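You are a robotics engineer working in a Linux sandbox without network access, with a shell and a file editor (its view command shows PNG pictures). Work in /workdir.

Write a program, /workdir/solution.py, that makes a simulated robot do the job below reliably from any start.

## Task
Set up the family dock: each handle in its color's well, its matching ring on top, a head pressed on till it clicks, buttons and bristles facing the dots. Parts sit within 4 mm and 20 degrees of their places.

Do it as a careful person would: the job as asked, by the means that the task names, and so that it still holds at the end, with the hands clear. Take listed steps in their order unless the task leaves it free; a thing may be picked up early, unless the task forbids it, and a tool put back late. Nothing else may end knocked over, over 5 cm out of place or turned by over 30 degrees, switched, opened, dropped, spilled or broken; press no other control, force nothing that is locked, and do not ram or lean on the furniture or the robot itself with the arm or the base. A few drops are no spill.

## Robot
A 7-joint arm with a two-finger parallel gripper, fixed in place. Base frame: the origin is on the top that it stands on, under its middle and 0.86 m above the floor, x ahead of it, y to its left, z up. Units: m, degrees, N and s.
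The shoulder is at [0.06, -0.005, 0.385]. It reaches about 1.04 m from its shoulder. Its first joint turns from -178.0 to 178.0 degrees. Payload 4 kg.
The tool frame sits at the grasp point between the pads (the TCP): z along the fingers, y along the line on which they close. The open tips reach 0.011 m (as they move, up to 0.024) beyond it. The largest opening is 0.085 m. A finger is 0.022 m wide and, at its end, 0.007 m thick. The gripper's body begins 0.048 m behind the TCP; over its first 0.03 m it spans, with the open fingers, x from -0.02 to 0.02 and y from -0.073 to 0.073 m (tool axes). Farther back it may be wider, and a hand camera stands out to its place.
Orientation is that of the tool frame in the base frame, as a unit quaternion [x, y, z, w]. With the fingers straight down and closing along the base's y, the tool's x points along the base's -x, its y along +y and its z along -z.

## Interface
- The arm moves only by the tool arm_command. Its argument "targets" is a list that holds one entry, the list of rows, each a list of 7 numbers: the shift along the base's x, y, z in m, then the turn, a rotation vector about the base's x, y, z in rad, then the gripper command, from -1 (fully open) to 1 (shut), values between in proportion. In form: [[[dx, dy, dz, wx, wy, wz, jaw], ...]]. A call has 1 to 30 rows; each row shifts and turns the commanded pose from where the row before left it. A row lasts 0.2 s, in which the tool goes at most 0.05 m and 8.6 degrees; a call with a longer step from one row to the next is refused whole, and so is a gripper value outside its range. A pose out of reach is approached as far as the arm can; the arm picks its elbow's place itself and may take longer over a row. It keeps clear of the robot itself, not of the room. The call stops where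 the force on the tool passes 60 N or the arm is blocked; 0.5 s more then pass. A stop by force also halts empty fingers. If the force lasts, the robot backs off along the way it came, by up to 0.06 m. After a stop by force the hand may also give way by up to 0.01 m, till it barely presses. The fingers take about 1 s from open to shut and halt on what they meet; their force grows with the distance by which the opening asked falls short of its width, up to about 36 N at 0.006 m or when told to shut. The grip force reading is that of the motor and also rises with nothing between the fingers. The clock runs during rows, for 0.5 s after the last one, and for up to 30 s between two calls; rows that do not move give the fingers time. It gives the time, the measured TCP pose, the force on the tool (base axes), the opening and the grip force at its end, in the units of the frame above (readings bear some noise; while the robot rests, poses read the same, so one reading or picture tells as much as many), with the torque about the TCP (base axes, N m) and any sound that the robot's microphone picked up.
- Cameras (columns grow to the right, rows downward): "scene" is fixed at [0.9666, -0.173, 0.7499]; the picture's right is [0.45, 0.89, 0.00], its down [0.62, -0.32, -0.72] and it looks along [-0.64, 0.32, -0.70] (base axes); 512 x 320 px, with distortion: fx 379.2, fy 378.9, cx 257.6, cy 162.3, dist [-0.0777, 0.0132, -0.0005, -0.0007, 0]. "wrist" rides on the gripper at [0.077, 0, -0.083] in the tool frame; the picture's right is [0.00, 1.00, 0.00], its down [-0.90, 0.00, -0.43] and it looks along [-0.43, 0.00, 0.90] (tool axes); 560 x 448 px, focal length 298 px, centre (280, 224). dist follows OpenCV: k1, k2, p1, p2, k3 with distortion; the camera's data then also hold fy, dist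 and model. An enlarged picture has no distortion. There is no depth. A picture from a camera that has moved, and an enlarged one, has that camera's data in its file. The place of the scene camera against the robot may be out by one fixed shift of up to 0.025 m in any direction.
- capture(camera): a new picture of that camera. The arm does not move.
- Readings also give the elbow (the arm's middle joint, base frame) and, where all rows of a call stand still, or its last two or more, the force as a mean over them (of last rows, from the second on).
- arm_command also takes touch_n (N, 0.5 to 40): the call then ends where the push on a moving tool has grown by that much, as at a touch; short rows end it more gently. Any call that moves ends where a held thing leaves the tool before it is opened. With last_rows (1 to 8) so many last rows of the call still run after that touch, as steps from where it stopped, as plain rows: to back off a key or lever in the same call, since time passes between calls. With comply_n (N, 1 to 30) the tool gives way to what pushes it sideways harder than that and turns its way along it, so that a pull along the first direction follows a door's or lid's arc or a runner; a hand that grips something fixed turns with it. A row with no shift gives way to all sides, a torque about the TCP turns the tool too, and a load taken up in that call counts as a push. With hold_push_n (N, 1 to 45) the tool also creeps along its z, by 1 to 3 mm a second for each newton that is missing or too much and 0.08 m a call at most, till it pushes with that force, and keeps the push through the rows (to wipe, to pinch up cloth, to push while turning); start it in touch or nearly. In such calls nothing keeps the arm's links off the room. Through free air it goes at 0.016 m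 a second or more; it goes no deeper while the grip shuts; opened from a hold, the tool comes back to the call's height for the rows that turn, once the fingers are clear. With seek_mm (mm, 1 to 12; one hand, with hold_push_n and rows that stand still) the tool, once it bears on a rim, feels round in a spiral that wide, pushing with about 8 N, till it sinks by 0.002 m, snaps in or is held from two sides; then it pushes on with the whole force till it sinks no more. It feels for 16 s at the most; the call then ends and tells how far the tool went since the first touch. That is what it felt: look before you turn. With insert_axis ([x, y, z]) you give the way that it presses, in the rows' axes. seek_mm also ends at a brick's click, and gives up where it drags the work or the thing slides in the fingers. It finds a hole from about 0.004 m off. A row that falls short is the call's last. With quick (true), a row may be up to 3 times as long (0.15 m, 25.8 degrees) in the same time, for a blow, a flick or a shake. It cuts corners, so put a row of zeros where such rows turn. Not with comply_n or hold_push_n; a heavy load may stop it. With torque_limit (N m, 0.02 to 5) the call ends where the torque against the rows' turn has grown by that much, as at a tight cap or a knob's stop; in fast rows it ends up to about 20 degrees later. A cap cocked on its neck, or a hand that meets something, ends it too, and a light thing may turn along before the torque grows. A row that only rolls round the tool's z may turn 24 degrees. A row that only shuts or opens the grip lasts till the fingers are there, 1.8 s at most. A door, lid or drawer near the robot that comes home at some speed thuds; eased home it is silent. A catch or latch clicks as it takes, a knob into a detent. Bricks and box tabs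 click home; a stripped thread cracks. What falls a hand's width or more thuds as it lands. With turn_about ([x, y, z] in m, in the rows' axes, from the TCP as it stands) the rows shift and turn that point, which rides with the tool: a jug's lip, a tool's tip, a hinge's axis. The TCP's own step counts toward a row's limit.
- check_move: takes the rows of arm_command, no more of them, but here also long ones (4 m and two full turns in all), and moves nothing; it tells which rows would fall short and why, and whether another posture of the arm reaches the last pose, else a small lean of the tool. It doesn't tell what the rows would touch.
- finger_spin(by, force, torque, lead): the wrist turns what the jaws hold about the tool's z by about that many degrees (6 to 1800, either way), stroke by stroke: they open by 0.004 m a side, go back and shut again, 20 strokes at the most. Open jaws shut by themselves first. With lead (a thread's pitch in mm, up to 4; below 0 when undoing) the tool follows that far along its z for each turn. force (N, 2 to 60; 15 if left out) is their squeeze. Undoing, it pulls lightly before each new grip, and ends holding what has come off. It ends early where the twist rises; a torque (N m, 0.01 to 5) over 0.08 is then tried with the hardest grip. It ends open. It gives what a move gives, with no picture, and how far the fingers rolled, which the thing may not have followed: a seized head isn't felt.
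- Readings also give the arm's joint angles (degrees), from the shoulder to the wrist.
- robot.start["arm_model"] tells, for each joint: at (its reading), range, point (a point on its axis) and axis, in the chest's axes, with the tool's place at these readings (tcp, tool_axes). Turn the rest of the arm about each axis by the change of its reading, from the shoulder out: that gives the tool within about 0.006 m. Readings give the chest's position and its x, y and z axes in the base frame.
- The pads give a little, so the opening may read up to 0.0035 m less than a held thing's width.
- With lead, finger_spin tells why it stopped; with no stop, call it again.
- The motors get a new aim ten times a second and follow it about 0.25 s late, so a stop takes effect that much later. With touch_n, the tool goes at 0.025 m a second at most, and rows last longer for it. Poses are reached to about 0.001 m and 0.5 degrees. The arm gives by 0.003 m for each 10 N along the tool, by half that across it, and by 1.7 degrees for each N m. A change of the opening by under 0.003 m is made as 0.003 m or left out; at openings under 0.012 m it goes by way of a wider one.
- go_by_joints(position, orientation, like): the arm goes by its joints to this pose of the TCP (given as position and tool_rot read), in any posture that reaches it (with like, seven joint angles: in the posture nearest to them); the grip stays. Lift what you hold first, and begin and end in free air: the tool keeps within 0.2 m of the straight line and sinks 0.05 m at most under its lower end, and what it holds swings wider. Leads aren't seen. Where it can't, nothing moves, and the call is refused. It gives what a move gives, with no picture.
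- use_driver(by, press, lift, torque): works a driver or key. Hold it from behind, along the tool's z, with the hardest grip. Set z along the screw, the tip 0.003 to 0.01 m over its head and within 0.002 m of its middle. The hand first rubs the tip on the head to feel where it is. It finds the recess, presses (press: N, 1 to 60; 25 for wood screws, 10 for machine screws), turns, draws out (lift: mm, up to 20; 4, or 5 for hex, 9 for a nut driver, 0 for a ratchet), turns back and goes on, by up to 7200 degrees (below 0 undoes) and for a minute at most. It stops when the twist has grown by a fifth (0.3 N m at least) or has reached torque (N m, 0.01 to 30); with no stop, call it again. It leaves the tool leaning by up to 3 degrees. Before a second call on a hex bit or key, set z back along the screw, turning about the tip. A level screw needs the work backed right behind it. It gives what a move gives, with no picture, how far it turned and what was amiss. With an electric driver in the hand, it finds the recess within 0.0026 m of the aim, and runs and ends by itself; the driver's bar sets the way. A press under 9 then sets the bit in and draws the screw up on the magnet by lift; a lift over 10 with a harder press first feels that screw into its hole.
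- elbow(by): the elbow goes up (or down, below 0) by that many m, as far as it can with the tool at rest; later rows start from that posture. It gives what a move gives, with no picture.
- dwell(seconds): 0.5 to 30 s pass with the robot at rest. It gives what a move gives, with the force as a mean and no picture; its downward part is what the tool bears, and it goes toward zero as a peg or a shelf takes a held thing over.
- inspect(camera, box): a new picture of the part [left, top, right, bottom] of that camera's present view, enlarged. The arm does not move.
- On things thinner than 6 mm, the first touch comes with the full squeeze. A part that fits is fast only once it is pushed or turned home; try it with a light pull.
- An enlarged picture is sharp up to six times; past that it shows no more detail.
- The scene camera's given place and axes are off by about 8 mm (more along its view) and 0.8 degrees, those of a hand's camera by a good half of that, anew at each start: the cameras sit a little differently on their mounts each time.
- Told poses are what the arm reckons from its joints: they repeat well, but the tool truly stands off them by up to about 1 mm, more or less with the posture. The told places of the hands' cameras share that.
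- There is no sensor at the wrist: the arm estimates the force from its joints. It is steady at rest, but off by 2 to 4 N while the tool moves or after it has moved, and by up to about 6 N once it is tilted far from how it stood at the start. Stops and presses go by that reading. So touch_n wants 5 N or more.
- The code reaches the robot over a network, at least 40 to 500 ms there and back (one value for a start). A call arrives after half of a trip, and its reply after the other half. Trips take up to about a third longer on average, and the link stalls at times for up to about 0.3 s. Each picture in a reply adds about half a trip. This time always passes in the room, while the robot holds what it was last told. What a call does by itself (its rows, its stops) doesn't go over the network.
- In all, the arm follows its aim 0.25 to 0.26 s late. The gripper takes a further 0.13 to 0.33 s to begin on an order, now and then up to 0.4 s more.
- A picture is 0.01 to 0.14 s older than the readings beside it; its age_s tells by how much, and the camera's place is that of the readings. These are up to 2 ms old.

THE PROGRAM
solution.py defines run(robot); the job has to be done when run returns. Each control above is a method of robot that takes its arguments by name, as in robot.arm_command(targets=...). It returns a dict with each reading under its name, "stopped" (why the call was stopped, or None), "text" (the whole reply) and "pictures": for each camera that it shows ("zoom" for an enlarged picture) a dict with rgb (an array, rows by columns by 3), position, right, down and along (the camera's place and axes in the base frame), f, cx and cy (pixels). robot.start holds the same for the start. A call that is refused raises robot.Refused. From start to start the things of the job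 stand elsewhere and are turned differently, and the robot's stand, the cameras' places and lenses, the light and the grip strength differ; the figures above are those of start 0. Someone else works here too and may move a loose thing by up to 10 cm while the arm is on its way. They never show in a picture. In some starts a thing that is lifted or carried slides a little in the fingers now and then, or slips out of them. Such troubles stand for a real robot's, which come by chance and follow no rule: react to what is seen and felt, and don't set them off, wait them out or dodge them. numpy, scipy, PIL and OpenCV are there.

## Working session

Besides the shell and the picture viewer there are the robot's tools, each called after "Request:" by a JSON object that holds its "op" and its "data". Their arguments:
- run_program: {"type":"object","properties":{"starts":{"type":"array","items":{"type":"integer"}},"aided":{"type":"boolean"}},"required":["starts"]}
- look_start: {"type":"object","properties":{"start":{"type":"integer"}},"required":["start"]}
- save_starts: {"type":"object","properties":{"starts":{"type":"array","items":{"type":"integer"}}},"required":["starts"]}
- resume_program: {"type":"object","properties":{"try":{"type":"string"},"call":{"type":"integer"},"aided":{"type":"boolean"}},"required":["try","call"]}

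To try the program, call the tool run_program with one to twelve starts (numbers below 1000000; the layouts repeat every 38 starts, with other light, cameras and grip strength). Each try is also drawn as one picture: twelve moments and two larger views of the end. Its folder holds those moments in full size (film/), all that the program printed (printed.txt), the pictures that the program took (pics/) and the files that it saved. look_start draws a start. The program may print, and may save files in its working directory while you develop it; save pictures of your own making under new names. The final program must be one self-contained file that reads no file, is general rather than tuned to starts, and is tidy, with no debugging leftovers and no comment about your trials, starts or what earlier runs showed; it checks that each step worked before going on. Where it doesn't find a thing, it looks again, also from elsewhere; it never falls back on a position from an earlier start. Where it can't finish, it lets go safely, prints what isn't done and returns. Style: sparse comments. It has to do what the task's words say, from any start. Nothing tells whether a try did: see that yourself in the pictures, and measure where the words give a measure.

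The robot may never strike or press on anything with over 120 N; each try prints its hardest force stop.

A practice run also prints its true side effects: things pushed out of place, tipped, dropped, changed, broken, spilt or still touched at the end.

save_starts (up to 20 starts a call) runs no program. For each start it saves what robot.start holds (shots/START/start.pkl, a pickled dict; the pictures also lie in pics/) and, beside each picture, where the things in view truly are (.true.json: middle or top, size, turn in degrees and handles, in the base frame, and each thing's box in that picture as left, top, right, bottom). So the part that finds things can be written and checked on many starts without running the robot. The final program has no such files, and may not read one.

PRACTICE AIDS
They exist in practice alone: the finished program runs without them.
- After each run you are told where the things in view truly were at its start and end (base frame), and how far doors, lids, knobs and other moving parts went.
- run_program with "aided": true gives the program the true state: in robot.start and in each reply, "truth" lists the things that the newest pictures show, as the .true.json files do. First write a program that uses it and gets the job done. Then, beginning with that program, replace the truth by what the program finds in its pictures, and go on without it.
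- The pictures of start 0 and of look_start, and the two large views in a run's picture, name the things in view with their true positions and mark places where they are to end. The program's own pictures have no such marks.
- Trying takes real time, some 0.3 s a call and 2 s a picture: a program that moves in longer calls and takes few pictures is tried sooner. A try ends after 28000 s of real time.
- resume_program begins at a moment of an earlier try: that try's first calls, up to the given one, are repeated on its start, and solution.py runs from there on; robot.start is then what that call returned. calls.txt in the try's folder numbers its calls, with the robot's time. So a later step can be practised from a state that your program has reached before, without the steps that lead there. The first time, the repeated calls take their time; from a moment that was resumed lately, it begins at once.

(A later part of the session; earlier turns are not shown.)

```bash
cd /workdir && cat src/b_arm.py src/spy.py src/dev.py
```

```text
# ---------------------------------------------------------------- the arm

SHOULDER = np.array([60.0, 0.0, 385.0])
UPPER_ARM, FOREARM, WRIST_TO_TCP = 420.8, 314.3, 309.5
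TOUCH = 'changed by as much as was asked'
HAND_BODY = np.array([(-20, -14, -95, 20, 14, -62), (-38, -25, -140, 38, 25, -82), (-27, -45, -140, 27, 45, -82),
                      (-56, -18, -128, -30, 18, -82), (62, -15, -124, 106, 15, -80), (36, -15, -132, 62, 15, -108),
                      (36, -52, -178, 82, 52, -126), (-46, -46, -370, 46, 46, -140)]).reshape(-1, 2, 3)


def tip_reach(opening):
    return np.sqrt(57.5 ** 2 - (opening / 2 - 5.5) ** 2) - 33


def finger_boxes(opening):
    """Both fingers as boxes (low corner, high corner) in the tool's frame."""
    w, e = opening / 2, tip_reach(opening)
    one = np.array([(-11, w, e - 38, 11, w + 7.5, e), (-11.5, w + 3, e - 40, 11.5, w + 13, e - 8),
                    (-14.5, w, e - 52, 14.5, w + 33, e - 34), (-20, w, -50, 20, w + 20, e - 38),
                    (-10, w, -50, 10, w + 42, e - 50), (-20, 12, -95, 20, 73, -50)]).reshape(-1, 2, 3)
    return np.sort(np.concatenate([one, one * [1, -1, 1]]), axis=1)


@functools.cache
def hand_points(opening, shut):
    """Points on the open hand, as far forward as its fingers get in shutting."""
    points = []
    for low, high in [*finger_boxes(opening), *HAND_BODY]:
        step = 7 if high[2] > -60 else 12 if high[2] > -135 else 30
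        grid = np.array(list(itertools.product(*[np.linspace(a, b, int((b - a) / step) + 2)
                                                 for a, b in zip(low, high)])))
        rim = (np.isclose(grid, low) | np.isclose(grid, high)).sum(1) >= 2
        points.append(grid[rim | np.isclose(grid[:, 2], high[2])])
    return np.vstack(points) + (tip_reach(shut) - tip_reach(opening)) * Z


def wrist_of(pose):
    return pose.p - WRIST_TO_TCP * pose.axis - SHOULDER


def spin_of(pose):
    """The hand's turn from camera-outward; the last joint ends near 180."""
    return wrap(azimuth(swing(pose.axis, -Z) @ pose.R[:, 0]) - azimuth(wrist_of(pose)))


def posture(pose):
    """The span from shoulder to wrist and the wrist's twist, bend and roll, with the elbow up."""
    wrist = wrist_of(pose)
    span, hinge = np.linalg.norm(wrist), unit(np.cross(Z, wrist))
    dip = np.degrees(np.arccos(np.clip((span ** 2 + FOREARM ** 2 - UPPER_ARM ** 2) / (2 * span * FOREARM), -1, 1)))
    forearm = unit(turn(hinge, dip) @ wrist)
    R = np.array([np.cross(hinge, forearm), hinge, forearm]) @ pose.R
    side = np.copysign(1, R[0, 2])
    return span, -azimuth(side * R[:, 2]), side * angle(R[:, 2], Z), azimuth(side * R[2])


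def strain(pose):
    """Grows as the arm nears its limits; infinite past them."""
    span, twist, bend, roll = posture(pose)
    roomy = 275 < span <= 722 and np.hypot(*wrist_of(pose)[:2]) > 170
    if not roomy or abs(bend) > 106 or max(abs(roll), abs(spin_of(pose))) > 152:
        return np.inf
    return max(0, 300 - span) / 5 + max(0, abs(twist) - 45) / 10


def within_reach(pose):
    """The pose, drawn in towards the base if the arm is too short for it."""
    while np.hypot(*wrist_of(pose)[:2]) > 200:
        span, _, bend, _ = posture(pose)
        if span <= 722 and bend <= 106:
            break
        pose = pose + -4 * unit(wrist_of(pose) * [1, 1, 0])
    return pose


def between(a, b, t):
    return Pose(a.p + (b.p - a.p) * t, turn(rotvec(b.R @ a.R.T), t) @ a.R)


def degrees_apart(a, b):
    return np.linalg.norm(rotvec(b.R @ a.R.T))


def line(a, b, step=40.0):
    n = int(max(np.linalg.norm(b.p - a.p) / step, degrees_apart(a, b) / 8)) + 1
    return [between(a, b, t) for t in np.arange(1, n + 1) / n]


def sweep(a, b, roll):
    """A way from a to b that goes round the base and never turns the wrist through its end."""
    def split(pose, near):
        out = pose.p - SHOULDER
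        around = azimuth(out)
        spin = near + wrap(spin_of(pose) - near) + wrap(azimuth(wrist_of(pose)) - around)
        return np.r_[around, np.hypot(*out[:2]), pose.p[2], spin, turn(Z, -around) @ rotvec(swing(-Z, pose.axis))]

    def join(q):
        R = turn(Z, q[0])
        return Pose(SHOULDER * [1, 1, 0] + R @ [q[1], 0, q[2]], R @ turn(q[4:], 1) @ downward(q[3]))

    q = split(a, roll)
    d = split(b, 0) - q
    length = np.linalg.norm([np.radians(d[0]) * max(q[1], q[1] + d[1]), d[1], d[2]])
    n = int(max(length / 40, (abs(d[0] + d[3]) + np.linalg.norm(d[4:])) / 7.5, abs(d[0]) / 6)) + 1
    return [join(q + d * t) for t in np.arange(1, n + 1) / n]


class Arm:
    """Moves the arm. `pose` is the measured pose of the tool and `aim` the commanded one."""

    def __init__(self, robot):
        self.robot = robot
        self._read(robot.start)
        self.aim, self.opening, self.heard = self.pose, self.width, ''

    def _read(self, reply):
        self.pose = Pose(1e3 * np.array(reply['position']), Rotation.from_quat(reply['tool_rot']).as_matrix())
        self.width = 1e3 * reply['gripper_width']
        self.force = np.array(reply['wrist_force'])
        self.joints = np.array(reply['joint angles'])

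    def _rows(self, path):
        jaw = float(np.clip(1 - 2 * self.opening / 85.3, -1, 1))
        return [[*((b.p - a.p) / 1e3).tolist(), *np.radians(rotvec(b.R @ a.R.T)).tolist(), jaw]
                for a, b in zip([self.aim] + path, path)]

    def follow(self, path, **options):
        """Runs through the poses; gives why it stopped short, or None."""
        self.heard = ''
        for i in range(0, len(path), 30):
            piece = path[i:i + 30]
            reply = self.robot.arm_command(targets=[self._rows(piece)], **options)
            self._read(reply)
            self.heard += str(reply.get('heard', ''))
            stop = reply['stopped'] or next((key for key in reply if 'as far as the arm can' in key), None)
            if stop:
                way = unit(piece[-1].p - self.aim.p)
                self.aim = self.aim + way * (way @ (self.pose.p - self.aim.p)) if TOUCH in stop else self.pose
                return stop
            self.aim = piece[-1]
        return None

    def move(self, goal, step=40.0):
        stop = self.follow(line(self.aim, goal, step) + [goal])
        if stop:
            raise Trouble(f'the arm was stopped ({stop})')

    def lower(self, height, touch=10):
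        """Goes straight down to the height or till it touches; gives how far above that it ended."""
        stop = self.follow(line(self.aim, self.aim + (height - self.aim.p[2]) * Z, 5), touch_n=touch)
        if stop and TOUCH not in stop:
            raise Trouble(f'the arm was stopped ({stop})')
        return self.pose.p[2] - height

    def rise(self, by):
        """Goes up by so much, as straight as the arm's length allows."""
        path = [within_reach(pose) for pose in line(self.aim, self.aim + by * Z, 16)]
        stop = self.follow(path + path[-1:])
        if stop:
            raise Trouble(f'the arm was stopped ({stop})')

    def grip(self, opening):
        self.opening = opening
        self.follow([self.aim])

    def can_follow(self, path):
        coarse = path[::-(len(path) // 30 + 1)][::-1]
        return 'would fall short' not in self.robot.check_move(targets=[self._rows(coarse)])

    def unwind(self, pose):
        """Goes to the pose by the joints, elbow up."""
        like = [azimuth(wrist_of(pose)), 45, 0, 70, *posture(pose)[1:]]
        self._read(self.robot.go_by_joints(position=(pose.p / 1e3).tolist(), like=[float(q) for q in like],
                                           orientation=Rotation.from_matrix(pose.R).as_quat().tolist()))
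        self.aim = self.pose

    def travel(self, goal, level):
        """Rises to the level, crosses over and comes down to the goal."""
        up, over = (within_reach(pose + max(level - pose.p[2], 0) * Z) for pose in (self.aim, goal))
        path = line(self.aim, up) + [up] + sweep(up, over, self.joints[6]) + [over] + line(over, goal) + [goal]
        if not self.can_follow(path):
            self.move(within_reach(up + 50 * Z))
            self.unwind(within_reach(over + 50 * Z))
            path = line(self.aim, over) + line(over, goal) + [goal]
        stop = self.follow(path)
        miss = np.linalg.norm(self.pose.p - self.aim.p)
        self.aim = between(self.aim, self.pose, 1 if miss > 2 else 0.3)
        if stop or miss > 6:
            raise Trouble(f'the arm did not arrive ({stop})')


import pickle, time
np.set_printoptions(suppress=True, precision=1, linewidth=200)
LOG = []
TAG = ['']
class Spy:
    def __init__(s, robot):
        s.r = robot; s.start = robot.start; s.Refused = robot.Refused; s.n = 0; s.truth = {}; s.last = robot.start; s.fresh=[]
        s.note('start', {}, robot.start)
    def note(s, name, kw, rep):
        d = {k: v for k, v in rep.items() if k not in ('pictures', 'text')}
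        d['pics'] = {c: {k: v for k, v in p.items() if k != 'rgb'} for c, p in rep.get('pictures', {}).items()}
        LOG.append((s.n, name, TAG[0], kw, d))
        if 'position' in rep: s.last = rep
        if rep.get('pictures') and 'truth' in rep: s.fresh = rep['truth']
        if rep.get('stopped') or rep.get('heard'): say('   #', s.n, name, rep.get('stopped'), rep.get('heard', ''), rep.get('wrist_force'))
    def __getattr__(s, name):
        def call(**kw):
            s.n += 1
            rep = getattr(s.r, name)(**kw)
            s.note(name, kw, rep)
            return rep
        return call
TEXT = []
def say(*a):
    TEXT.append(' '.join(str(x) for x in a))
def dump():
    pickle.dump(LOG, open('log.pkl', 'wb')); open('log.txt', 'w').write('\n'.join(TEXT) + '\n')


# ---- development logging only
import time as _t, traceback as _tb
def _fmt(x):
    if isinstance(x, Pose): return f"P{(JOB[0].board.inv() @ x).p if JOB[0].board else x.p}"
    if isinstance(x, float): return f'{x:.2f}'
    if isinstance(x, tuple): return '(' + ' '.join(map(_fmt, x)) + ')'
    if isinstance(x, list): return f'[{len(x)}]'
    return str(x)
JOB = [None]; DEPTH = [0]
def _truth(part, near):
    name = {'handle': part.colour + ' brush', 'ring': part.colour + ' marker', 'head': 'brush head'}[part.kind]
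    ts = [t for t in JOB[0].robot.fresh if name in t['name']]
    return min(ts, key=lambda t: np.linalg.norm(np.array(t['centre']) * 1e3 - near), default=None)
def _cmp(part, pose):
    if pose is None: return 'none'
    B = JOB[0].board; c = pose @ (part.length / 2 * Z); t = _truth(part, c)
    s = f"c{B.inv() @ c} t{angle(pose.axis, Z):.0f} y{wrap(azimuth(pose.R[:, 0]) - azimuth(B.R[:, 0])):.0f}"
    if t: s += f" | true d{(np.array(t['centre']) * 1e3 - c) @ B.R} t{t['tilt']} y{wrap(t['yaw'] - azimuth(B.R[:, 0])):.0f}"
    return s
def _log(*a): say(JOB[0].robot.n, ' ' * DEPTH[0], *a)
def _wrapm(cls, name, after=None, quiet=False):
    f = getattr(cls, name)
    def g(self, *a, **k):
        if not quiet: _log(name, *map(_fmt, a)); TAG[0] = ' '.join([name, *[str(x) for x in a if isinstance(x, (Part, str))]])
        DEPTH[0] += 1
        try: r = f(self, *a, **k)
        except Exception as e:
            if not getattr(e, 'seen', 0): _log('!!', type(e).__name__, str(e)[:200]); e.seen = 1
            raise
        finally: DEPTH[0] -= 1
        if after: _log(' ', name, '->', after(self, r, *a))
        return r
    setattr(cls, name, g)
def _wrapf(name, after):
    f = globals()[name]
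    def g(*a, **k):
        r = f(*a, **k); _log(name, after(r, *a)); return r
    globals()[name] = g
_wrapf('identify', lambda r, part, guess, *a: f'{part} q{r[1]:.2f} {_cmp(part, r[0])}')
_wrapf('in_hand', lambda r, part, hold, view: f'{part} q{r[1]:.2f} d{r[0].p - hold.p} a{angle(r[0].axis, hold.axis):.1f} {_cmp(part, view.tool @ r[0])}')
_wrapf('upright_fit', lambda r, part, guess, view: f'{part} q{r[1]:.2f} d{r[0].p - guess.p} {_cmp(part, r[0])}')
_wrapf('facing', lambda r, part, pose, view: r and round(wrap(azimuth(r.R[:, 0]) - azimuth(JOB[0].board.R[:, 0]))))
_fit = fit
def fit(part, *a, **k):
    r = _fit(part, *a, **k)
    if part.shown[0] > 100: _log('top', f'q{r[1]:.2f}', _cmp(JOB[0].stack(int(np.argmin(np.linalg.norm(JOB[0].board @ WELLS - r[0].p, axis=1))))[0], r[0]))
    return r
for _n in ('search', 'find_face', 'set_down', 'set_aside', 'install', 'press_top', 'check', 'let_go', 'review', 'clear_the_way', 'approach', 'measure_hold', 'sight_seat'):
    _wrapm(Job, _n, quiet=_n in ('approach',), after=(lambda s, r, part, well: f"cost {r.cost:.0f} yaw {azimuth((s.board.inv() @ r.tool).R[:, 0]):.0f} lean {angle(r.tool.axis, -Z):.0f} open {r.opening} at {r.tool.inv() @ part.centre} q{s.arm.joints.round()}") if _n == 'approach' else None)
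_wrapm(Job, 'find_dock', lambda s, r: f'{s.board.p} {azimuth(s.board.R[:, 0]):.1f} fix {s.eye.fix.p} {rotvec(s.eye.fix.R)} {s.colours}')
_wrapm(Job, 'press', lambda s, r, floor, most: f'{r} z{s.arm.pose.p[2] - floor - 3:.1f} ' + ' '.join(f"{d['position'][2] * 1e3 - floor - 3:.1f}:{d['wrist_force'][2]:.0f}" for n, name, tag, kw, d in LOG if tag == 'press' and n > PRESS[0] and 'position' in d) + (PRESS.__setitem__(0, s.robot.n) or ''))
PRESS = [0]
_wrapm(Arm, 'lower', lambda s, r, *a: f'{r:.1f} side {(s.pose.p - s.aim.p)[:2]} F{s.force} w{s.width:.1f}', quiet=True)
_wrapm(Arm, 'grip', lambda s, r, o: f'{o} w{s.width:.1f}', quiet=True)
_wrapm(Arm, 'unwind')
_say = say
def say(*a):
    if a and a[0] == '   #':
        if a[3] and 'changed by as much' in a[3] and not a[4]: return
        a = (a[1], '   #', str(a[3])[:90], *a[4:])
    _say(*a)
_Job = Job
class Job(_Job):
    def __init__(s, robot): JOB[0] = s; _Job.__init__(s, robot)
_run = run
def run(robot):
    t0 = _t.process_time()
    try: _run(Spy(robot))
    except Exception: say(_tb.format_exc()); raise
    finally: say('cpu', round(_t.process_time() - t0)); dump()
```

```bash
cd /workdir && cat src/c_eye.py
```

```text
# ---------------------------------------------------------------- pictures

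HUES = {'pink': (303, 366), 'blue': (194, 232), 'green': (85, 155), 'purple': (250, 299)}
LEAST_CHROMA = {'pink': 0.12, 'blue': 0.3, 'green': 0.2, 'purple': 0.16}


def ramp(x, middle, width):
    return np.clip((x - middle) / width + 0.5, 0, 1)


def sample(image, pixels):
    flat = pixels.reshape(-1, 2).astype(np.float32)
    flat = np.pad(flat, ((0, -len(flat) % 1024), (0, 0))).reshape(-1, 1024, 2)
    values = cv2.remap(image, flat, None, cv2.INTER_LINEAR, borderMode=cv2.BORDER_REPLICATE)
    return values.reshape(-1, *image.shape[2:])[:pixels.size // 2].reshape(pixels.shape[:-1] + image.shape[2:])


def blocked(points, eye, boxes):
    """Whether a box lies between each of the points and the eye."""
    way = (eye - points)[..., None, None, :]
    t = (boxes - points[..., None, None, :]) / np.where(np.abs(way) < 1e-9, 1e-9, way)
    enter, leave = t.min(-2).max(-1), t.max(-2).min(-1)
    return ((enter < leave) & (leave > 0) & (enter < 1)).any(-1)


class View:
    """A picture with its camera. `fix` is the camera's true pose against its told one."""

    def __init__(self, picture, fix=Pose([0, 0, 0]), mount=None, opening=None):
        axes = np.c_[picture['right'], picture['down'], picture['along']]
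        self.told = Pose(1e3 * np.array(picture['position']), Rotation.from_matrix(axes).as_matrix())
        self.fix, self.opening = fix, opening
        self.tool = mount and self.told @ mount.inv()
        self.rgb = np.asarray(picture['rgb'], np.float32) / 255
        self.size = np.array(self.rgb.shape[1::-1])
        self.f, self.middle = picture['f'], np.array([picture['cx'], picture['cy']])
        self.k1, self.k2 = (list(picture.get('dist', ())) + [0, 0])[:2]
        self.layers = {}

    @property
    def pose(self):
        return self.told @ self.fix

    def project(self, points):
        local = self.pose.inv() @ points
        flat = local[..., :2] / np.maximum(local[..., 2:], 1)
        if self.k1:
            square = np.minimum((flat ** 2).sum(-1, keepdims=True), 1.5)
            flat = flat * (1 + self.k1 * square + self.k2 * square ** 2)
        return flat * self.f + self.middle - 0.5

    def cast(self, pixels, height):
        """Where the pixels' rays come down to the height."""
        flat = (np.asarray(pixels) + 0.5 - self.middle) / self.f
        rays = np.concatenate([flat, np.ones_like(flat[..., :1])], -1) @ self.pose.R.T
        return self.pose.p + rays * (height - self.pose.p[2]) / np.minimum(rays[..., 2:], -0.05)

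    def grain(self, point):
        """The size of a pixel at the point."""
        return max((self.pose.inv() @ point)[2], 20) / self.f

    def apart(self, a, b):
        """How far two points lie apart across the line of sight."""
        return np.linalg.norm(self.project(a) - self.project(b)) * self.grain(b)

    def layer(self, name):
        """The picture as one quantity: the likeness to a colour, darkness, chroma or plain tones."""
        if name not in self.layers:
            rgb = cv2.GaussianBlur(self.rgb, (0, 0), 0.8)
            high, low = rgb.max(2), rgb.min(2)
            chroma = (high - low) / (high + 0.06)
            if name in HUES:
                start, end = HUES[name]
                off = np.abs(wrap(cv2.cvtColor(rgb, cv2.COLOR_RGB2HSV)[..., 0] - (start + end) / 2))
                least = LEAST_CHROMA[name] * (1 - 0.55 * ramp(high, 0.9, 0.2))
                image = ramp(-off, (start - end) / 2, 12) * ramp(chroma, least, 0.7 * least)
            else:
                image = {'white': 2.5 * (0.4 * low - chroma), 'dark': -np.log(high + 0.05), 'tones': rgb,
                         'chroma': rgb - rgb.mean(2, keepdims=True)}[name]
            self.layers[name] = image.astype(np.float32)
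        return self.layers[name]

    def read(self, name, points):
        return sample(self.layer(name), self.project(points))

    def falls(self, name, points, across, depth):
        return self.read(name, points - depth * across) - self.read(name, points + depth * across)

    def sees(self, points):
        """Which of the points are in the picture and not behind the fingers."""
        pixels = self.project(points)
        seen = ((pixels > 2) & (pixels < self.size - 3)).all(-1)
        if self.tool:
            local = self.tool.inv()
            seen &= ~blocked(local @ points, local @ self.pose.p, finger_boxes(self.opening) + [[-0.7] * 3, [0.7] * 3])
        return seen


class Eye:
    """The camera on the wrist."""

    def __init__(self, robot, arm):
        self.robot, self.arm = robot, arm
        self.finder = View(robot.start['pictures']['wrist'])
        self.mount = arm.pose.inv() @ self.finder.told
        self.fix = self.finder.fix

    def glance(self):
        return View(self.robot.capture(camera='wrist')['pictures']['wrist'], self.fix, self.mount, self.arm.width)

    def zoom(self, points, margin):
        finder = self.finder
        finder.told, finder.fix = self.arm.pose @ self.mount, self.fix
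        pixels = np.clip(finder.project(points), 0, finder.size)
        pad = margin / min(map(finder.grain, points))
        low, high = pixels.min(0) - pad, pixels.max(0) + pad
        half = finder.size / 2 * np.clip(((high - low) / finder.size).max(), 1 / 6, 0.98)
        middle = np.clip((low + high) / 2, half, finder.size - half)
        reply = self.robot.inspect(camera='wrist', box=[round(v) for v in (*(middle - half), *(middle + half))])
        return View(reply['pictures']['zoom'], self.fix, self.mount, self.arm.width)

    def vantage(self, target, R, distance):
        """The tool's pose from which the camera looks at the target."""
        return Pose(target - R @ (self.mount @ (distance * Z)), R)


# ---------------------------------------------------------------- fitting outlines

BRISTLES = np.array([[(-6.3, -13, 50), (6.3, 3.5, 76)]])


def around(angles):
    return np.stack([np.cos(angles), np.sin(angles), 0 * angles], -1)


def inside(part, points):
    radius = np.hypot(points[..., 0], points[..., 1])
    return (radius < part.radius_at(points[..., 2]) - 0.1) & (radius >= part.profile[0, 1])


def outline(part, pose, view):
    """The part's visible edges: points, outward directions, which are silhouette, and the share in view."""
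    profile, eye = part.profile, pose.inv() @ view.pose.p
    normals = unit(np.diff(profile, axis=0)) * [1, -1]
    edges = []
    for i, (height, radius) in enumerate(profile[:-1]):
        before, after, (next_height, next_radius) = normals[i - 1], normals[i], profile[i + 1]
        if radius > 0:
            out = around(np.linspace(0, 2 * np.pi, int(16 + 5 * radius), endpoint=False))
            points = out * radius + height * Z
            faces = [out * n[0] + n[1] * Z for n in (before, after)]
            facing = [((eye - points) * face).sum(1) > 0 for face in faces]
            across = unit(np.cross(np.cross(Z, out), eye - points))
            across *= np.sign((across * (faces[0] + faces[1])).sum(1, keepdims=True))
            rim = facing[0] != facing[1]
            keep = rim | (facing[0] & (before @ after < 0.5))
            edges.append((points[keep], across[keep], rim[keep]))
        if next_height > height:
            t = np.linspace(0, 1, int((next_height - height) / 2) + 3)[1:-1]
            heights, radii = height + t * (next_height - height), radius + t * (next_radius - radius)
            cosine = (radii - after[1] / after[0] * (eye[2] - heights)) / (np.hypot(*eye[:2]) + 1e-9)
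            keep = np.abs(cosine) < 0.95
            for side in (-1, 1):
                out = around(np.arctan2(eye[1], eye[0]) + side * np.arccos(cosine[keep]))
                edges.append((out * radii[keep, None] + heights[keep, None] * Z, out * after[0] + after[1] * Z,
                              np.ones(keep.sum(), bool)))
    points, across, rim = (np.concatenate(column) for column in zip(*edges))
    sight = points[:, None] + unit(eye - points)[:, None] * np.geomspace(0.5, 150, 45)[:, None]
    keep = ~inside(part, sight).any(1) & (points[:, 2] >= part.shown[0]) & (points[:, 2] <= part.shown[1])
    if part.kind == 'head':
        keep &= ~blocked(points, eye, BRISTLES)
    if part.kind == 'handle' and pose.axis[2] > 0.9:
        keep &= (pose @ points)[:, 2] > DOCK_TOP + 4
    whole = keep.sum()
    keep &= view.sees(pose @ points)
    return pose @ points[keep], across[keep] @ pose.R.T, rim[keep], keep.sum() / max(whole, 1)


def find_edges(view, layer, points, across, reach):
    """How far along `across` the picture's edges lie from the points, and how strong they are."""
    step = max(view.grain(points.mean(0)) / 2, reach / 20)
    offsets = step * np.arange(-int(reach / step) - 3, int(reach / step) + 4)
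    values = view.read(layer, points[:, None] + across[:, None] * offsets[:, None])
    fall = values[:, :-4] - values[:, 4:]
    fall = np.linalg.norm(fall, axis=2) if fall.ndim == 3 else np.clip(fall, 0, None)
    offsets, rows = offsets[2:-2], np.arange(len(points))
    peak = np.zeros_like(fall)
    peak[:, 1:-1] = fall[:, 1:-1] * (fall[:, 1:-1] >= np.maximum(fall[:, :-2], fall[:, 2:]))
    best = np.clip((np.sqrt(peak) / (1 + (offsets / reach) ** 2)).argmax(1), 1, len(offsets) - 2)
    a, b, c = fall[rows, best - 1], fall[rows, best], fall[rows, best + 1]
    return offsets[best] + step * np.clip((a - c) / (2 * (a - 2 * b + c) - 1e-9), -1, 1), peak[rows, best]


def robust_solve(rows, offsets, weights, noise, prior, slack):
    """The small motion that explains the offsets; prior and slack are its expected value and spread."""
    step = np.zeros(rows.shape[1])
    for scale in (8, 4, 2, 1.5, 1.5):
        w = weights / (1 + ((offsets - rows @ step) / (scale * noise)) ** 2) / noise ** 2
        step = np.linalg.solve(rows.T @ (rows * w[:, None]) + np.diag(slack ** -2.0),
                               rows.T @ (w * offsets) + prior * slack ** -2.0)
    return step


def motion_rows(points, across, frame):
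    """How the points move along `across` with a shift and a turn of the frame."""
    return np.c_[across @ frame.R, np.radians(np.cross(points - frame.p, across) @ frame.R)]


def moved(pose, frame, step):
    return frame @ Pose(step[:3], turn(step[3:6], 1)) @ frame.inv() @ pose


def shifts_within(span, step, ways=(X, Y)):
    steps = step * np.arange(-round(span / step), round(span / step) + 1)
    return np.array(list(itertools.product(steps, repeat=len(ways)))) @ ways


def aligned(part, pose, view, span, ways=(X, Y)):
    """The pose, shifted along the ways till its outline lies on the picture's edges, as (score, pose)."""
    score, finest = 0.0, max(0.3, view.grain(pose.p))
    while span > 1.6 * finest:
        step = max(finest, span / (9 if len(ways) > 1 else 40))
        points, across, rim, _ = outline(part, pose, view)
        few, shifts = slice(None, None, len(points) // 90 + 1), shifts_within(span, step, ways)
        points, across, rim = points[few] + shifts[:, None], across[few], rim[few]
        if rim.sum() < 8:
            break
        tint = np.clip(view.falls(part.colour, points[:, rim], across[rim], 1.2 * step), -0.5, 0.7)
        edge = np.minimum(np.linalg.norm(view.falls('tones', points, across, 0.8 * step), axis=2), 0.25)
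        scores = 0.5 * tint.mean(1) + 2.5 * edge.mean(1)
        score, pose = scores.max(), pose + shifts[scores.argmax()]
        span = 1.6 * step
    return score, pose


def fit(part, start, view, slack, reach=0, frame=None):
    """Fits the part's outline to the picture; gives the pose and the share of the outline that matches."""
    pose, frame = start, frame or Pose(start @ (part.length / 2 * Z))
    grain = view.grain(frame.p)
    fine, noise = max(0.5, 1.5 * grain), max(0.06, 0.35 * grain)
    stages = [(part.colour, span) for span in (reach, reach / 2, reach / 4) if span > fine]
    for layer, span in stages + [('tones', 2 * fine), ('tones', fine)]:
        points, across, rim, share = outline(part, pose, view)
        if rim.sum() < 8:
            return start, 0.0
        if layer != 'tones':
            points, across, rim = points[rim], across[rim], rim[rim]
        offsets, strength = find_edges(view, layer, points, across, span)
        weights = ramp(strength, *((0.06, 0.08) if layer == 'tones' else (0.2, 0.3))) * 40 / len(points)
        back = frame.inv() @ start @ pose.inv() @ frame
        rows = np.c_[motion_rows(points, across, frame), rim]
        step = robust_solve(rows, offsets, weights, max(noise, span / 8),
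                            np.r_[back.p, rotvec(back.R), 0], np.r_[slack, 0.3 * grain])
        pose = moved(pose, frame, step)
    sharp = ramp(strength, 0.05, 0.04) * ramp(-np.abs(offsets - rows @ step), -0.6 * fine, 0.4 * fine)
    within = view.read(part.colour, points[rim] - 2 * fine * across[rim])
    tinted = ramp(within, -0.6, 0.4) if part.colour == 'white' else within
    return pose, sharp.mean() * min(1.0, 1.6 * tinted.mean()) * min(1.0, 3 * share)


# ---------------------------------------------------------------- the dock

MARKS = [(well, RIM_RADIUS) for well in WELLS] + [(dot, DOT_RADIUS) for dot in DOTS]


def spot_dock(view, middle, span, cell=2.0):
    """The board's rough pose from four dark wells in a row with coloured dots before them, or None."""
    grid = np.mgrid[-span:span:cell, -span:span:cell].transpose(2, 1, 0) + middle[:2]
    points = np.dstack([grid, np.full(grid.shape[:2], DOCK_TOP)])
    pixels = view.project(points)
    shown = ((pixels > 0) & (pixels < view.size - 1)).all(-1)
    dark = sample(view.layer('dark'), pixels)
    beside = np.max([np.roll(cv2.blur(dark, (3, 3)), np.rint(out[:2] * 21 / cell).astype(int), (0, 1))
                     for out in around(np.arange(8) * np.pi / 4)], 0)
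    wells = cv2.GaussianBlur(np.clip(cv2.blur(dark, (7, 7)) - beside, -0.3, 1.0) * shown, (0, 0), 1.0)
    dots = cv2.blur(sum(sample(view.layer(colour), pixels) for colour in HUES), (5, 5))
    seeds = np.argwhere(wells > max(0.1, np.quantile(wells, 0.998)))[:, ::-1]
    board, best = None, 0.12
    for yaw in np.arange(0, 360 if len(seeds) else 0, 1.5):
        R = turn(Z, yaw)
        w, d = (sample(image, seeds[:, None] + ((spots - WELLS[1]) @ R.T)[:, :2] / cell)
                for image, spots in ((wells, WELLS), (dots, DOTS)))
        scores = (0.6 * w.min(1) + 0.4 * w.mean(1)) * (0.3 + d.mean(1))
        if scores.max() > best:
            x, y = seeds[scores.argmax()]
            board, best = Pose(points[y, x] - R @ WELLS[1], R), scores.max()
    return board


def circle(centre, radius, view):
    out = around(np.linspace(0, 2 * np.pi, int(3 * radius), endpoint=False))
    points = centre + radius * out
    across = unit(np.cross(np.cross(Z, out), view.pose.p - points))
    return points, across * np.sign((across * out).sum(1, keepdims=True))


def fit_dock(views, board, slack, spans):
    """Fits the board's pose and the camera's fix to the dock's marks; also gives the share that matches."""
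    height, fix = board.p[2], views[0].fix
    for span in spans:
        rows, offsets, weights = [], [], []
        dock = Pose(board @ WELLS.mean(0))
        marks = MARKS if span < 5 else [(well, BORE_RADIUS) for well in WELLS]
        for view, (centre, radius) in itertools.product(views, marks):
            points, across = circle(board @ centre, radius, view)
            if span < 5:
                found, strength = find_edges(view, 'chroma', points, across, span)
                weight = ramp(strength, 0.04, 0.04)
            else:
                shifts = shifts_within(span, 1)
                scores = np.clip(view.falls('dark', points + shifts[:, None], across, 1.5), -0.5, 0.7).mean(1)
                found, weight = across @ shifts[scores.argmax()], ramp(scores.max(), 0.4, 0.2)
            rows.append(np.c_[motion_rows(points, across, dock), -motion_rows(points, across, view.pose)])
            offsets.append(found)
            weights.append(weight * view.sees(points) * 4 / len(points))
        rows, offsets, weights = map(np.concatenate, (rows, offsets, weights))
        prior = (height - board.p[2]) * np.eye(12)[2]
        step = robust_solve(rows, offsets, weights, min(span, 6) / 6, prior, slack)
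        board, fix = moved(board, dock, step), fix @ Pose(step[6:9], turn(step[9:], 1))
        for view in views:
            view.fix = fix
    return board, fix, weights @ (np.abs(offsets - rows @ step) < 0.35) / (weights.sum() + 1)


def track_dock(view, board):
    """The board's pose after it may have crept a little, or None."""
    points, across = map(np.concatenate, zip(*(circle(board @ centre, radius, view) for centre, radius in MARKS)))
    seen, shifts = view.sees(points), shifts_within(12, 0.75)
    if seen.sum() < 30:
        return None
    edges = np.linalg.norm(view.falls('chroma', points[seen] + shifts[:, None], across[seen], 0.8), axis=2)
    board = board + shifts[np.minimum(edges, 0.08).mean(1).argmax()]
    board, _, share = fit_dock([view], board, np.r_[3, 3, [1e-3] * 3, 0.5, [1e-3] * 6], (1.5, 1, 0.8))
    return board if share > 0.55 else None


def well_colours(views, board):
    spots = board @ (DOTS[:, None] + 4 * around(np.arange(6.0)))
    votes = [sum((view.read(colour, spots) * view.sees(spots)).sum(1) for view in views) for colour in HUES]
    return [list(HUES)[i] for i in linear_sum_assignment(np.transpose(votes), maximize=True)[1]]


# ---------------------------------------------------------------- finding the parts

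ATTITUDES = [np.eye(3)] + [turn(Z, a) @ turn(X, tilt) for tilt, step in ((30, 30), (58, 20), (88, 15))
                           for a in range(0, 360, step)]


def level_under(board, points, supports):
    local = (board.inv() @ points)[..., None, :2]
    over = (np.abs(local - supports[:, :2]) < supports[:, 2:4]).all(-1)
    return board.p[2] + (over * supports[:, 5]).max(-1)


def resting(part, R, pixels, height, view, board):
    """The feet of parts that rest in attitude R, their axes at that height being seen at the pixels."""
    supports = FIXTURES[1:2 if part.kind == 'handle' and R[2, 2] > 0.99 else 4]
    rise = height * R[2, 2] - part.lowest(Pose([0, 0, 0], R))
    level = level_under(board, view.cast(pixels, board.p[2] + BOARD_TOP + rise) - height * R[:, 2], supports)
    return view.cast(pixels, (level + rise)[..., None]) - height * R[:, 2]


def ridge_scores(part, view, feet, axis):
    """How well a band of the part's colour and shape runs from each of the feet along the axis."""
    handle = part.kind == 'handle'
    heights = np.linspace(112, 35 if axis[2] > 0.99 else 5, 9) if handle else np.linspace(3, 48, 9)
    radii = part.radius_at(heights)[:, None]
    sight = unit(view.pose.p - feet)
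    side = unit(np.cross(axis, sight))
    spine = feet[:, None] + heights[:, None] * axis
    core = np.minimum(*(view.read(part.colour, spine + s * 0.6 * radii * side[:, None]) for s in (-1, 1)))
    flank = sum(view.read(part.colour, spine + s * (radii + 3.5) * side[:, None]) for s in (-1, 1)) / 2
    past = np.cross(sight, side) * (radii[0] * np.abs(sight @ axis) + 3.5)[:, None]
    end = core[:, 0] - view.read(part.colour, feet + 118 * axis + past if handle else feet - past)
    score = 0.75 * np.clip(core - flank, -0.3, 0.8).mean(1) + 0.25 * np.clip(end, -0.3, 0.8)
    if handle:
        return score
    tufts = feet[:, None] + 63 * axis + np.arange(-9, 10, 3)[:, None] * side[:, None]
    return score + 0.25 * view.read('blue', tufts).max(1) - 0.15


def sightings(part, view, board):
    """Poses at which the picture may show such a part, as (score, pose), the likeliest first."""
    size = 2 * int(part.radius / view.grain(view.cast(view.size / 2, board.p[2] + 30))) + 3
    near, far = (cv2.blur(view.layer(part.colour), (k, k)) for k in (round(0.8 * size), 2 * size))
    blobs = near - (2 if part.kind == 'ring' else 1) * (6 * far - near) / 5
    if part.kind == 'ring':
        rows, columns = np.nonzero((blobs > 0.08) & (blobs >= cv2.dilate(blobs, np.ones((size, size)))))
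        feet = resting(part, board.R, np.c_[columns, rows], 4, view, board) if len(rows) else []
        found = [(score, Pose(foot, board.R)) for score, foot in zip(blobs[rows, columns], feet)]
    else:
        stride = max(1, round(size / 10))
        coarse = blobs[::stride, ::stride]
        order = np.argsort(-coarse, axis=None)[:min(2500, (coarse > 0.08).sum())]
        pixels = stride * np.column_stack(np.unravel_index(order, coarse.shape))[:, ::-1]
        found = []
        for R in board.R @ ATTITUDES if len(pixels) else ():
            feet = resting(part, R, pixels, 80 if part.kind == 'handle' else 9, view, board)
            scores = ridge_scores(part, view, feet, R[:, 2]) + 0.08 * (R[2, 2] > 0.99)
            found += [(scores[i], Pose(feet[i], R)) for i in np.argsort(-scores)[:150] if scores[i] > 0.2]
    return sorted(found, key=lambda sighting: -sighting[0])


def distinct(found, apart, degrees=180):
    """Those of the ranked poses that differ from all before them."""
    kept = []
    for _, pose in found:
        if all(np.linalg.norm(pose.p - other.p) > apart or angle(pose.axis, other.axis) > degrees for other in kept):
            kept.append(pose)
            yield pose


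def settle(part, guess, view, board):
    """Fits a part that rests on something; gives the pose and the quality of the fit."""
    half = part.length / 2 * Z
    pose = aligned(part, guess, view, 14 if part.kind == 'handle' else 6)[1]
    for tilt, reach in [(0.5, 0)] if guess.axis[2] > 0.999 else [(15, 5), (8, 2)]:
        pose, quality = fit(part, pose, view, np.r_[6, 6, 8, [tilt] * 3], reach)
    gaps = board.p[2] + LEVELS - part.lowest(pose)
    gap, middle = gaps[np.abs(gaps).argmin()], pose @ half
    if abs(gap) < 0.02 * np.linalg.norm(view.pose.p - middle):
        pose = pose + (view.cast(view.project(middle), middle[2] + gap) - middle)
        if angle(pose.axis, Z) < 3:
            level = Pose([*pose.p[:2], part.lowest(pose)], swing(pose.axis, Z) @ pose.R)
            return fit(part, level, view, np.r_[3, 3, [1e-3] * 4])
    return pose, quality


def identify(part, guess, view, board):
    """The pose of such a part near the guess in a close picture, and the quality of its fit."""
    half = part.length / 2 * Z
    found = [sighting for sighting in sightings(part, view, board)
             if view.apart(sighting[1] @ half, guess @ half) < 20 + part.length / 4]
    if part.kind == 'ring' and found:
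        pixel = view.project(found[0][1] @ half)
        found = [aligned(part, Pose(resting(part, R, pixel, 4, view, board), R), view, 6) for R in board.R @ ATTITUDES]
        found.sort(key=lambda sighting: -sighting[0] - 0.1 * (sighting[1].axis[2] > 0.99))
    best = (None, 0.0)
    for start in [guess, *itertools.islice(distinct(found, 25, 20), 6)]:
        pose, quality = settle(part, start, view, board)
        if quality > best[1] + 0.03:
            best = pose @ RING_FLIP if part.kind == 'ring' and pose.axis[2] < 0 else pose, quality
        if quality > 0.88:
            break
    return best


def upright_fit(part, guess, view):
    """Fits a part that stands where it is thought to, but maybe higher."""
    return fit(part, aligned(part, guess, view, 10, [Z])[1], view, np.r_[1, 1, 3, 0.7, 0.7, 1e-3], 2)


def in_hand(part, hold, view):
    """The held part's pose in the tool's frame after it may have slid, and the quality of the fit."""
    tool, pose = view.tool, view.tool @ hold
    shown, way, span, slack = {
        'handle': (part, pose.axis, 36, (0.6, 0.4, 2, 0.4, 0.8, 0.4)),
        'ring': (part, tool.R[:, 0], 6, (2, 0.5, 2, 3, 8, 8)),
        'head': (part.section(0, 14, 'white'), pose.axis, 10, (0.3, 0.3, 2, 0.3, 0.3, 0.3))}[part.kind]
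    pose = aligned(shown, pose, view, span, [way])[1]
    pose, quality = fit(shown, pose, view, np.array(slack), frame=tool + 15 * tool.axis)
    return tool.inv() @ pose, quality


def mark_of(kind):
    """Points and normals of the button or the blue tufts, their colour, and how far off it is plain again."""
    if kind == 'handle':
        points = [(x, -13, 82.5 + z) for x in range(-5, 6) for z in range(-5, 6) if np.hypot(x, z) < 5.5]
        return np.array(points), np.tile(-Y, (len(points), 1)), 'white', 14
    faces = [((x, -12, z), -Y) for x in range(-4, 5) for z in np.arange(60.5, 67)]
    faces += [((4.2 * s, y, z), s * X) for s in (-1, 1) for y in np.arange(-11.5, -3) for z in np.arange(60.5, 67)]
    return *map(np.array, zip(*faces)), 'blue', 8


def facing(part, pose, view):
    """The pose, turned about its axis to where the picture shows the part's face, or None."""
    points, normals, colour, apart = mark_of(part.kind)
    best, bound = None, 4.0
    for spin in range(0, 360, 2):
        option = pose @ Pose([0, 0, 0], turn(Z, spin))
        spots = option @ points
        area = np.clip(normals @ option.R.T @ unit(view.pose.p - spots.mean(0)), 0, None) * view.sees(spots)
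        plain = np.maximum(*(view.read(colour, spots + s * apart * pose.axis) for s in (-1, 1)))
        score = area @ (np.tanh(5 * (view.read(colour, spots) - plain)) - 0.25)
        if score > bound:
            best, bound = option, score
    return best
```

```bash
cd /workdir && cat src/d_plan.py
```

```text
# ---------------------------------------------------------------- planning grasps

CLEARANCES = {'handle': (16.0, 8.0), 'ring': (10.0, 5.0), 'head': (15.0,)}
MARGINS, CRAMP_COSTS = (3.5, 5.0, 7.0, 10.0), (np.inf, 16.0, 8.0, 3.0)
MAP_LOW, MAP_SIZE = np.array([-600, -450]), np.array([1200, 750])

Grasp = collections.namedtuple('Grasp', 'cost tool opening width')
NO_GRASP = Grasp(np.inf, None, 0, 0)


def posts_of(part, board):
    """Upright posts that cover the part, as rows like those of FIXTURES."""
    pose = board.inv() @ part.pose
    if part.kind == 'ring':
        x, y, z = pose @ (4 * Z)
        return [(x, y, 0, 0, 11, z + (4 if part.tilt < 15 else 11), 2)]
    spots = ([(0, 0, h, 13.5) for h in range(10, 111, 10)] + [(0, 0, 125, 6), (0, 0, 140, 4)] if part.kind == 'handle'
             else [(0, 0, 8, 8), (0, 0, 22, 7), (0, 0, 36, 5), (0, -4.5, 56, 9), (0, -4.5, 68, 9)])
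    return [(*(pose @ spot[:3])[:2], 0, 0, spot[3], (pose @ spot[:3])[2] + spot[3] * 0.8, 0) for spot in spots]


def raise_posts(maps, posts):
    """Enters the posts, grown by each of the margins, in the height maps."""
    for x, y, half_x, half_y, rounding, top, slack in posts:
        extent = np.array([half_x, half_y]) + rounding + MARGINS[-1]
        low, high = (np.clip([x, y] + s * extent - MAP_LOW + (s > 0), 0, MAP_SIZE).astype(int) for s in (-1, 1))
        dx = np.maximum(np.abs(np.arange(low[0], high[0]) + MAP_LOW[0] - x) - half_x, 0)
        dy = np.maximum(np.abs(np.arange(low[1], high[1]) + MAP_LOW[1] - y) - half_y, 0)
        side = np.maximum(np.hypot(dx[:, None], dy) - rounding, 0)
        for heights, margin in zip(maps[:, low[0]:high[0], low[1]:high[1]], MARGINS):
            gap = margin - slack
            over = np.sqrt(np.maximum(gap ** 2 - side ** 2, 0)) if top > BOARD_TOP else min(gap, 1.2)
            np.maximum(heights, np.where(side < gap, top + over, 0), out=heights)
    return maps


@functools.cache
def fixture_maps():
    return raise_posts(np.zeros((len(MARGINS), *MAP_SIZE), np.float32), FIXTURES)


class Room:
    """Tells how near the hand comes to the fixtures and to the given parts."""

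    def __init__(self, board, parts):
        self.to_board = board.inv()
        self.maps = raise_posts(fixture_maps().copy(), [post for part in parts for post in posts_of(part, board)])

    def cost(self, tool, opening, width):
        """Grows as the room gets tight or the arm strained; infinite where the hand can't be."""
        points = tool @ hand_points(opening, width)
        local = self.to_board @ points
        i, j = np.clip(np.rint(local[:, :2] - MAP_LOW).astype(int), 0, MAP_SIZE - 1).T
        hits = (local[:, 2] < self.maps[:, i, j]).any(1)
        if hits[0] or any(((points > low) & (points < high)).all(1).any() for low, high in STAND):
            return np.inf
        return (CRAMP_COSTS[hits.argmax()] if hits.any() else 0.0) + strain(tool)


def holds_of(part, lean, flatwise):
    """Where the fingers may take the part: cost, height along it, depth past its axis, shift sideways, width."""
    if part.kind == 'ring':
        depths = (2.7, 1.7, 0.7, -0.3) if part.tilt < 15 else (7, 5, 3) if not flatwise else (0, -3, -5, -7)
        return [(1.5 * (depths[0] - d) + 0.7 * abs(s) + 25 * flatwise, 4, d, s, 8 if flatwise else 22)
                for d in depths for s in (0, -3, 3, -6, 6)]
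    if part.tilt < 15:
        return [(0, 113, 24, 0, 24)] if part.kind == 'handle' else [(0, 10, 4, 0, 15)]
    heights, sinks = ((57, 72, 42, 87, 27), (10, 6)) if part.kind == 'handle' else ((30, 38, 20, 8), (5, 3.5))
    return [(3 * i + 4 * j, height, (sink - 11 * np.sin(np.radians(lean))) / np.cos(np.radians(lean)), 0,
             round(2 * part.radius_at(height))) for i, height in enumerate(heights) for j, sink in enumerate(sinks)]


def grasps(part, board, like=None):
    """Ways to hold the part, the cheapest first; those turned much like the pose `like` come cheaper."""
    axis, upright, fallen = part.pose.axis, part.tilt < 15, part.tilt >= 15 and part.kind != 'ring'
    first = unit(np.cross(Z, axis)) if not upright else board.R[:, 0] if part.kind == 'ring' else part.pose.R[:, 0]
    first = unit(first - axis * (first @ axis))
    closings = [turn(axis, a) @ first for a in range(0, 360, 15)]
    if part.kind == 'ring' and part.tilt > 70:
        closings += [axis, -axis]
    pitches = (0, 15, 30, 35, 40, 45, 52) if fallen else (0, 7.5, 15, 22, 30)
    found = []
    for y, pitch in itertools.product(closings, {s * pitch for pitch in pitches for s in (-1, 1)}):
        z = turn(y, pitch) @ unit(y * y[2] - Z)
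        lean, R = angle(z, -Z), np.c_[np.cross(y, z), y, z]
        if lean > (53 if fallen else 36) or abs(y[2]) > (0.3 if fallen else 0.6):
            continue
        cost = 0.1 * lean + 20 * abs(y[2]) if fallen else 0.3 * lean
        if upright and part.kind != 'ring':
            face = -part.pose.R[:, 1]
            if abs(face @ y) > 0.75:
                continue
            cost += 2 * (1 - face @ R[:, 0])
        turned = Pose(part.pose.p, R)
        cost += 6 * sum(degrees_apart(turned, failed) < 20 for failed in part.failed_grasps)
        if like and degrees_apart(turned, like) > 20:
            cost += 6
        for extra, height, depth, shift, width in holds_of(part, lean, abs(y @ axis) > 0.9):
            p = part.pose @ (height * Z) + z * (depth - tip_reach(width)) + R[:, 0] * shift
            found += [Grasp(cost + extra + 9 * i, Pose(p, R), width + clearance, width)
                      for i, clearance in enumerate(CLEARANCES[part.kind])]
    return sorted(found, key=lambda grasp: grasp.cost)


def top_up(part, hold):
    """The part's pose in the hand; a ring's top is the face that is towards the hand."""
    return hold @ RING_FLIP if part.kind == 'ring' and hold.axis[2] > 0 else hold


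def gripped(part, grasp, tool):
    """The part's pose in the hand once the pads have squared and centred it."""
    hold = tool.inv() @ part.pose
    if part.kind == 'ring':
        pivot = hold @ (4 * Z)
    else:
        pivot = hold.p + hold.axis * (hold.axis @ ((tip_reach(grasp.width) - 8) * Z - hold.p))
    along = hold.axis * (Y if abs(hold.axis[1]) > 0.7 else X + Z)
    return top_up(part, Pose(pivot * (X + Z), swing(hold.axis, along)) @ (hold + -pivot))


def seatings(part, seat, hold):
    """Tool poses that put the held part in its seat, as (cost, tool pose)."""
    hold = top_up(part, hold)
    lean = angle(hold.axis, -Z)
    if lean > 25:
        return []
    turns = [(0, a) for a in range(0, 360, 15)] if part.kind == 'ring' else [(0, 0), (8, -8), (8, 8)]
    tools = [(cost, seat @ Pose([0, 0, 0], turn(Z, a)) @ hold.inv()) for cost, a in turns]
    return [(0.3 * lean + cost + 1 - tool.R[:, 0] @ seat.R @ [0.7, -0.7, 0], tool) for cost, tool in tools]


def puttings(part, spots, board, hold):
    """Tool poses that set the held part upright on one of the spots, or else lay it along the board."""
    hold = top_up(part, hold)
    off, hinge = angle(hold.axis, -Z), unit(np.cross(hold.axis, -Z))
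    if part.kind == 'ring':
        ways = [(0, min(off, 38), gap) for gap in (0.5, 3, 6, 9)]
    else:
        ways = [(0, off, 0)] * (off < 62) + [(30, off - 90, 0.5)] * (off > 45)
    found = []
    for (extra, lean, gap), yaw in itertools.product(ways, range(0, 360, 30)):
        tool = Pose([0, 0, 0], board.R @ downward(yaw) @ turn(hinge, lean))
        pose = tool @ hold
        if extra and abs(pose.axis @ board.R[:, 1]) > 0.3:
            continue
        under = np.r_[(pose @ (part.length / 2 * Z))[:2], part.lowest(pose) - gap]
        cost = extra + 0.1 * abs(lean) + gap + (1 - pose.R[:, 1] @ board.R[:, 1]) * part.faced
        found += [(cost + 2 * i, tool + (spot - under)) for i, spot in enumerate(spots)]
    return found


def best_of(options, room, grasp):
    """The cheapest of the (cost, tool pose) options with the room counted in."""
    best = (np.inf, None)
    for cost, tool in sorted(options, key=lambda option: option[0]):
        if cost >= best[0]:
            break
        cost += room.cost(tool, grasp.opening, grasp.width)
        if cost < best[0] and strain(tool + 45 * Z) < np.inf:
            best = (cost, tool)
    return best


def plan_grasp(part, board, here, there, endings, like=None):
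    """The best grasp in the room `here` that allows one of endings(hold) in the room `there`."""
    best, known = NO_GRASP, {}
    for grasp in grasps(part, board, like):
        if grasp.cost >= best.cost:
            break
        cost = grasp.cost + here.cost(*grasp[1:])
        if cost >= best.cost or strain(grasp.tool + 30 * Z) == np.inf:
            continue
        hold = grasp.tool.inv() @ part.pose
        key = tuple(np.round([*hold.p, *(50 * hold.axis), *(50 * hold.R[:, 1] * (part.kind != 'ring'))]))
        if key not in known:
            known[key] = best_of(endings(hold), there, grasp)[0]
        if cost + known[key] < best.cost:
            best = grasp._replace(cost=cost + known[key])
    return best
```

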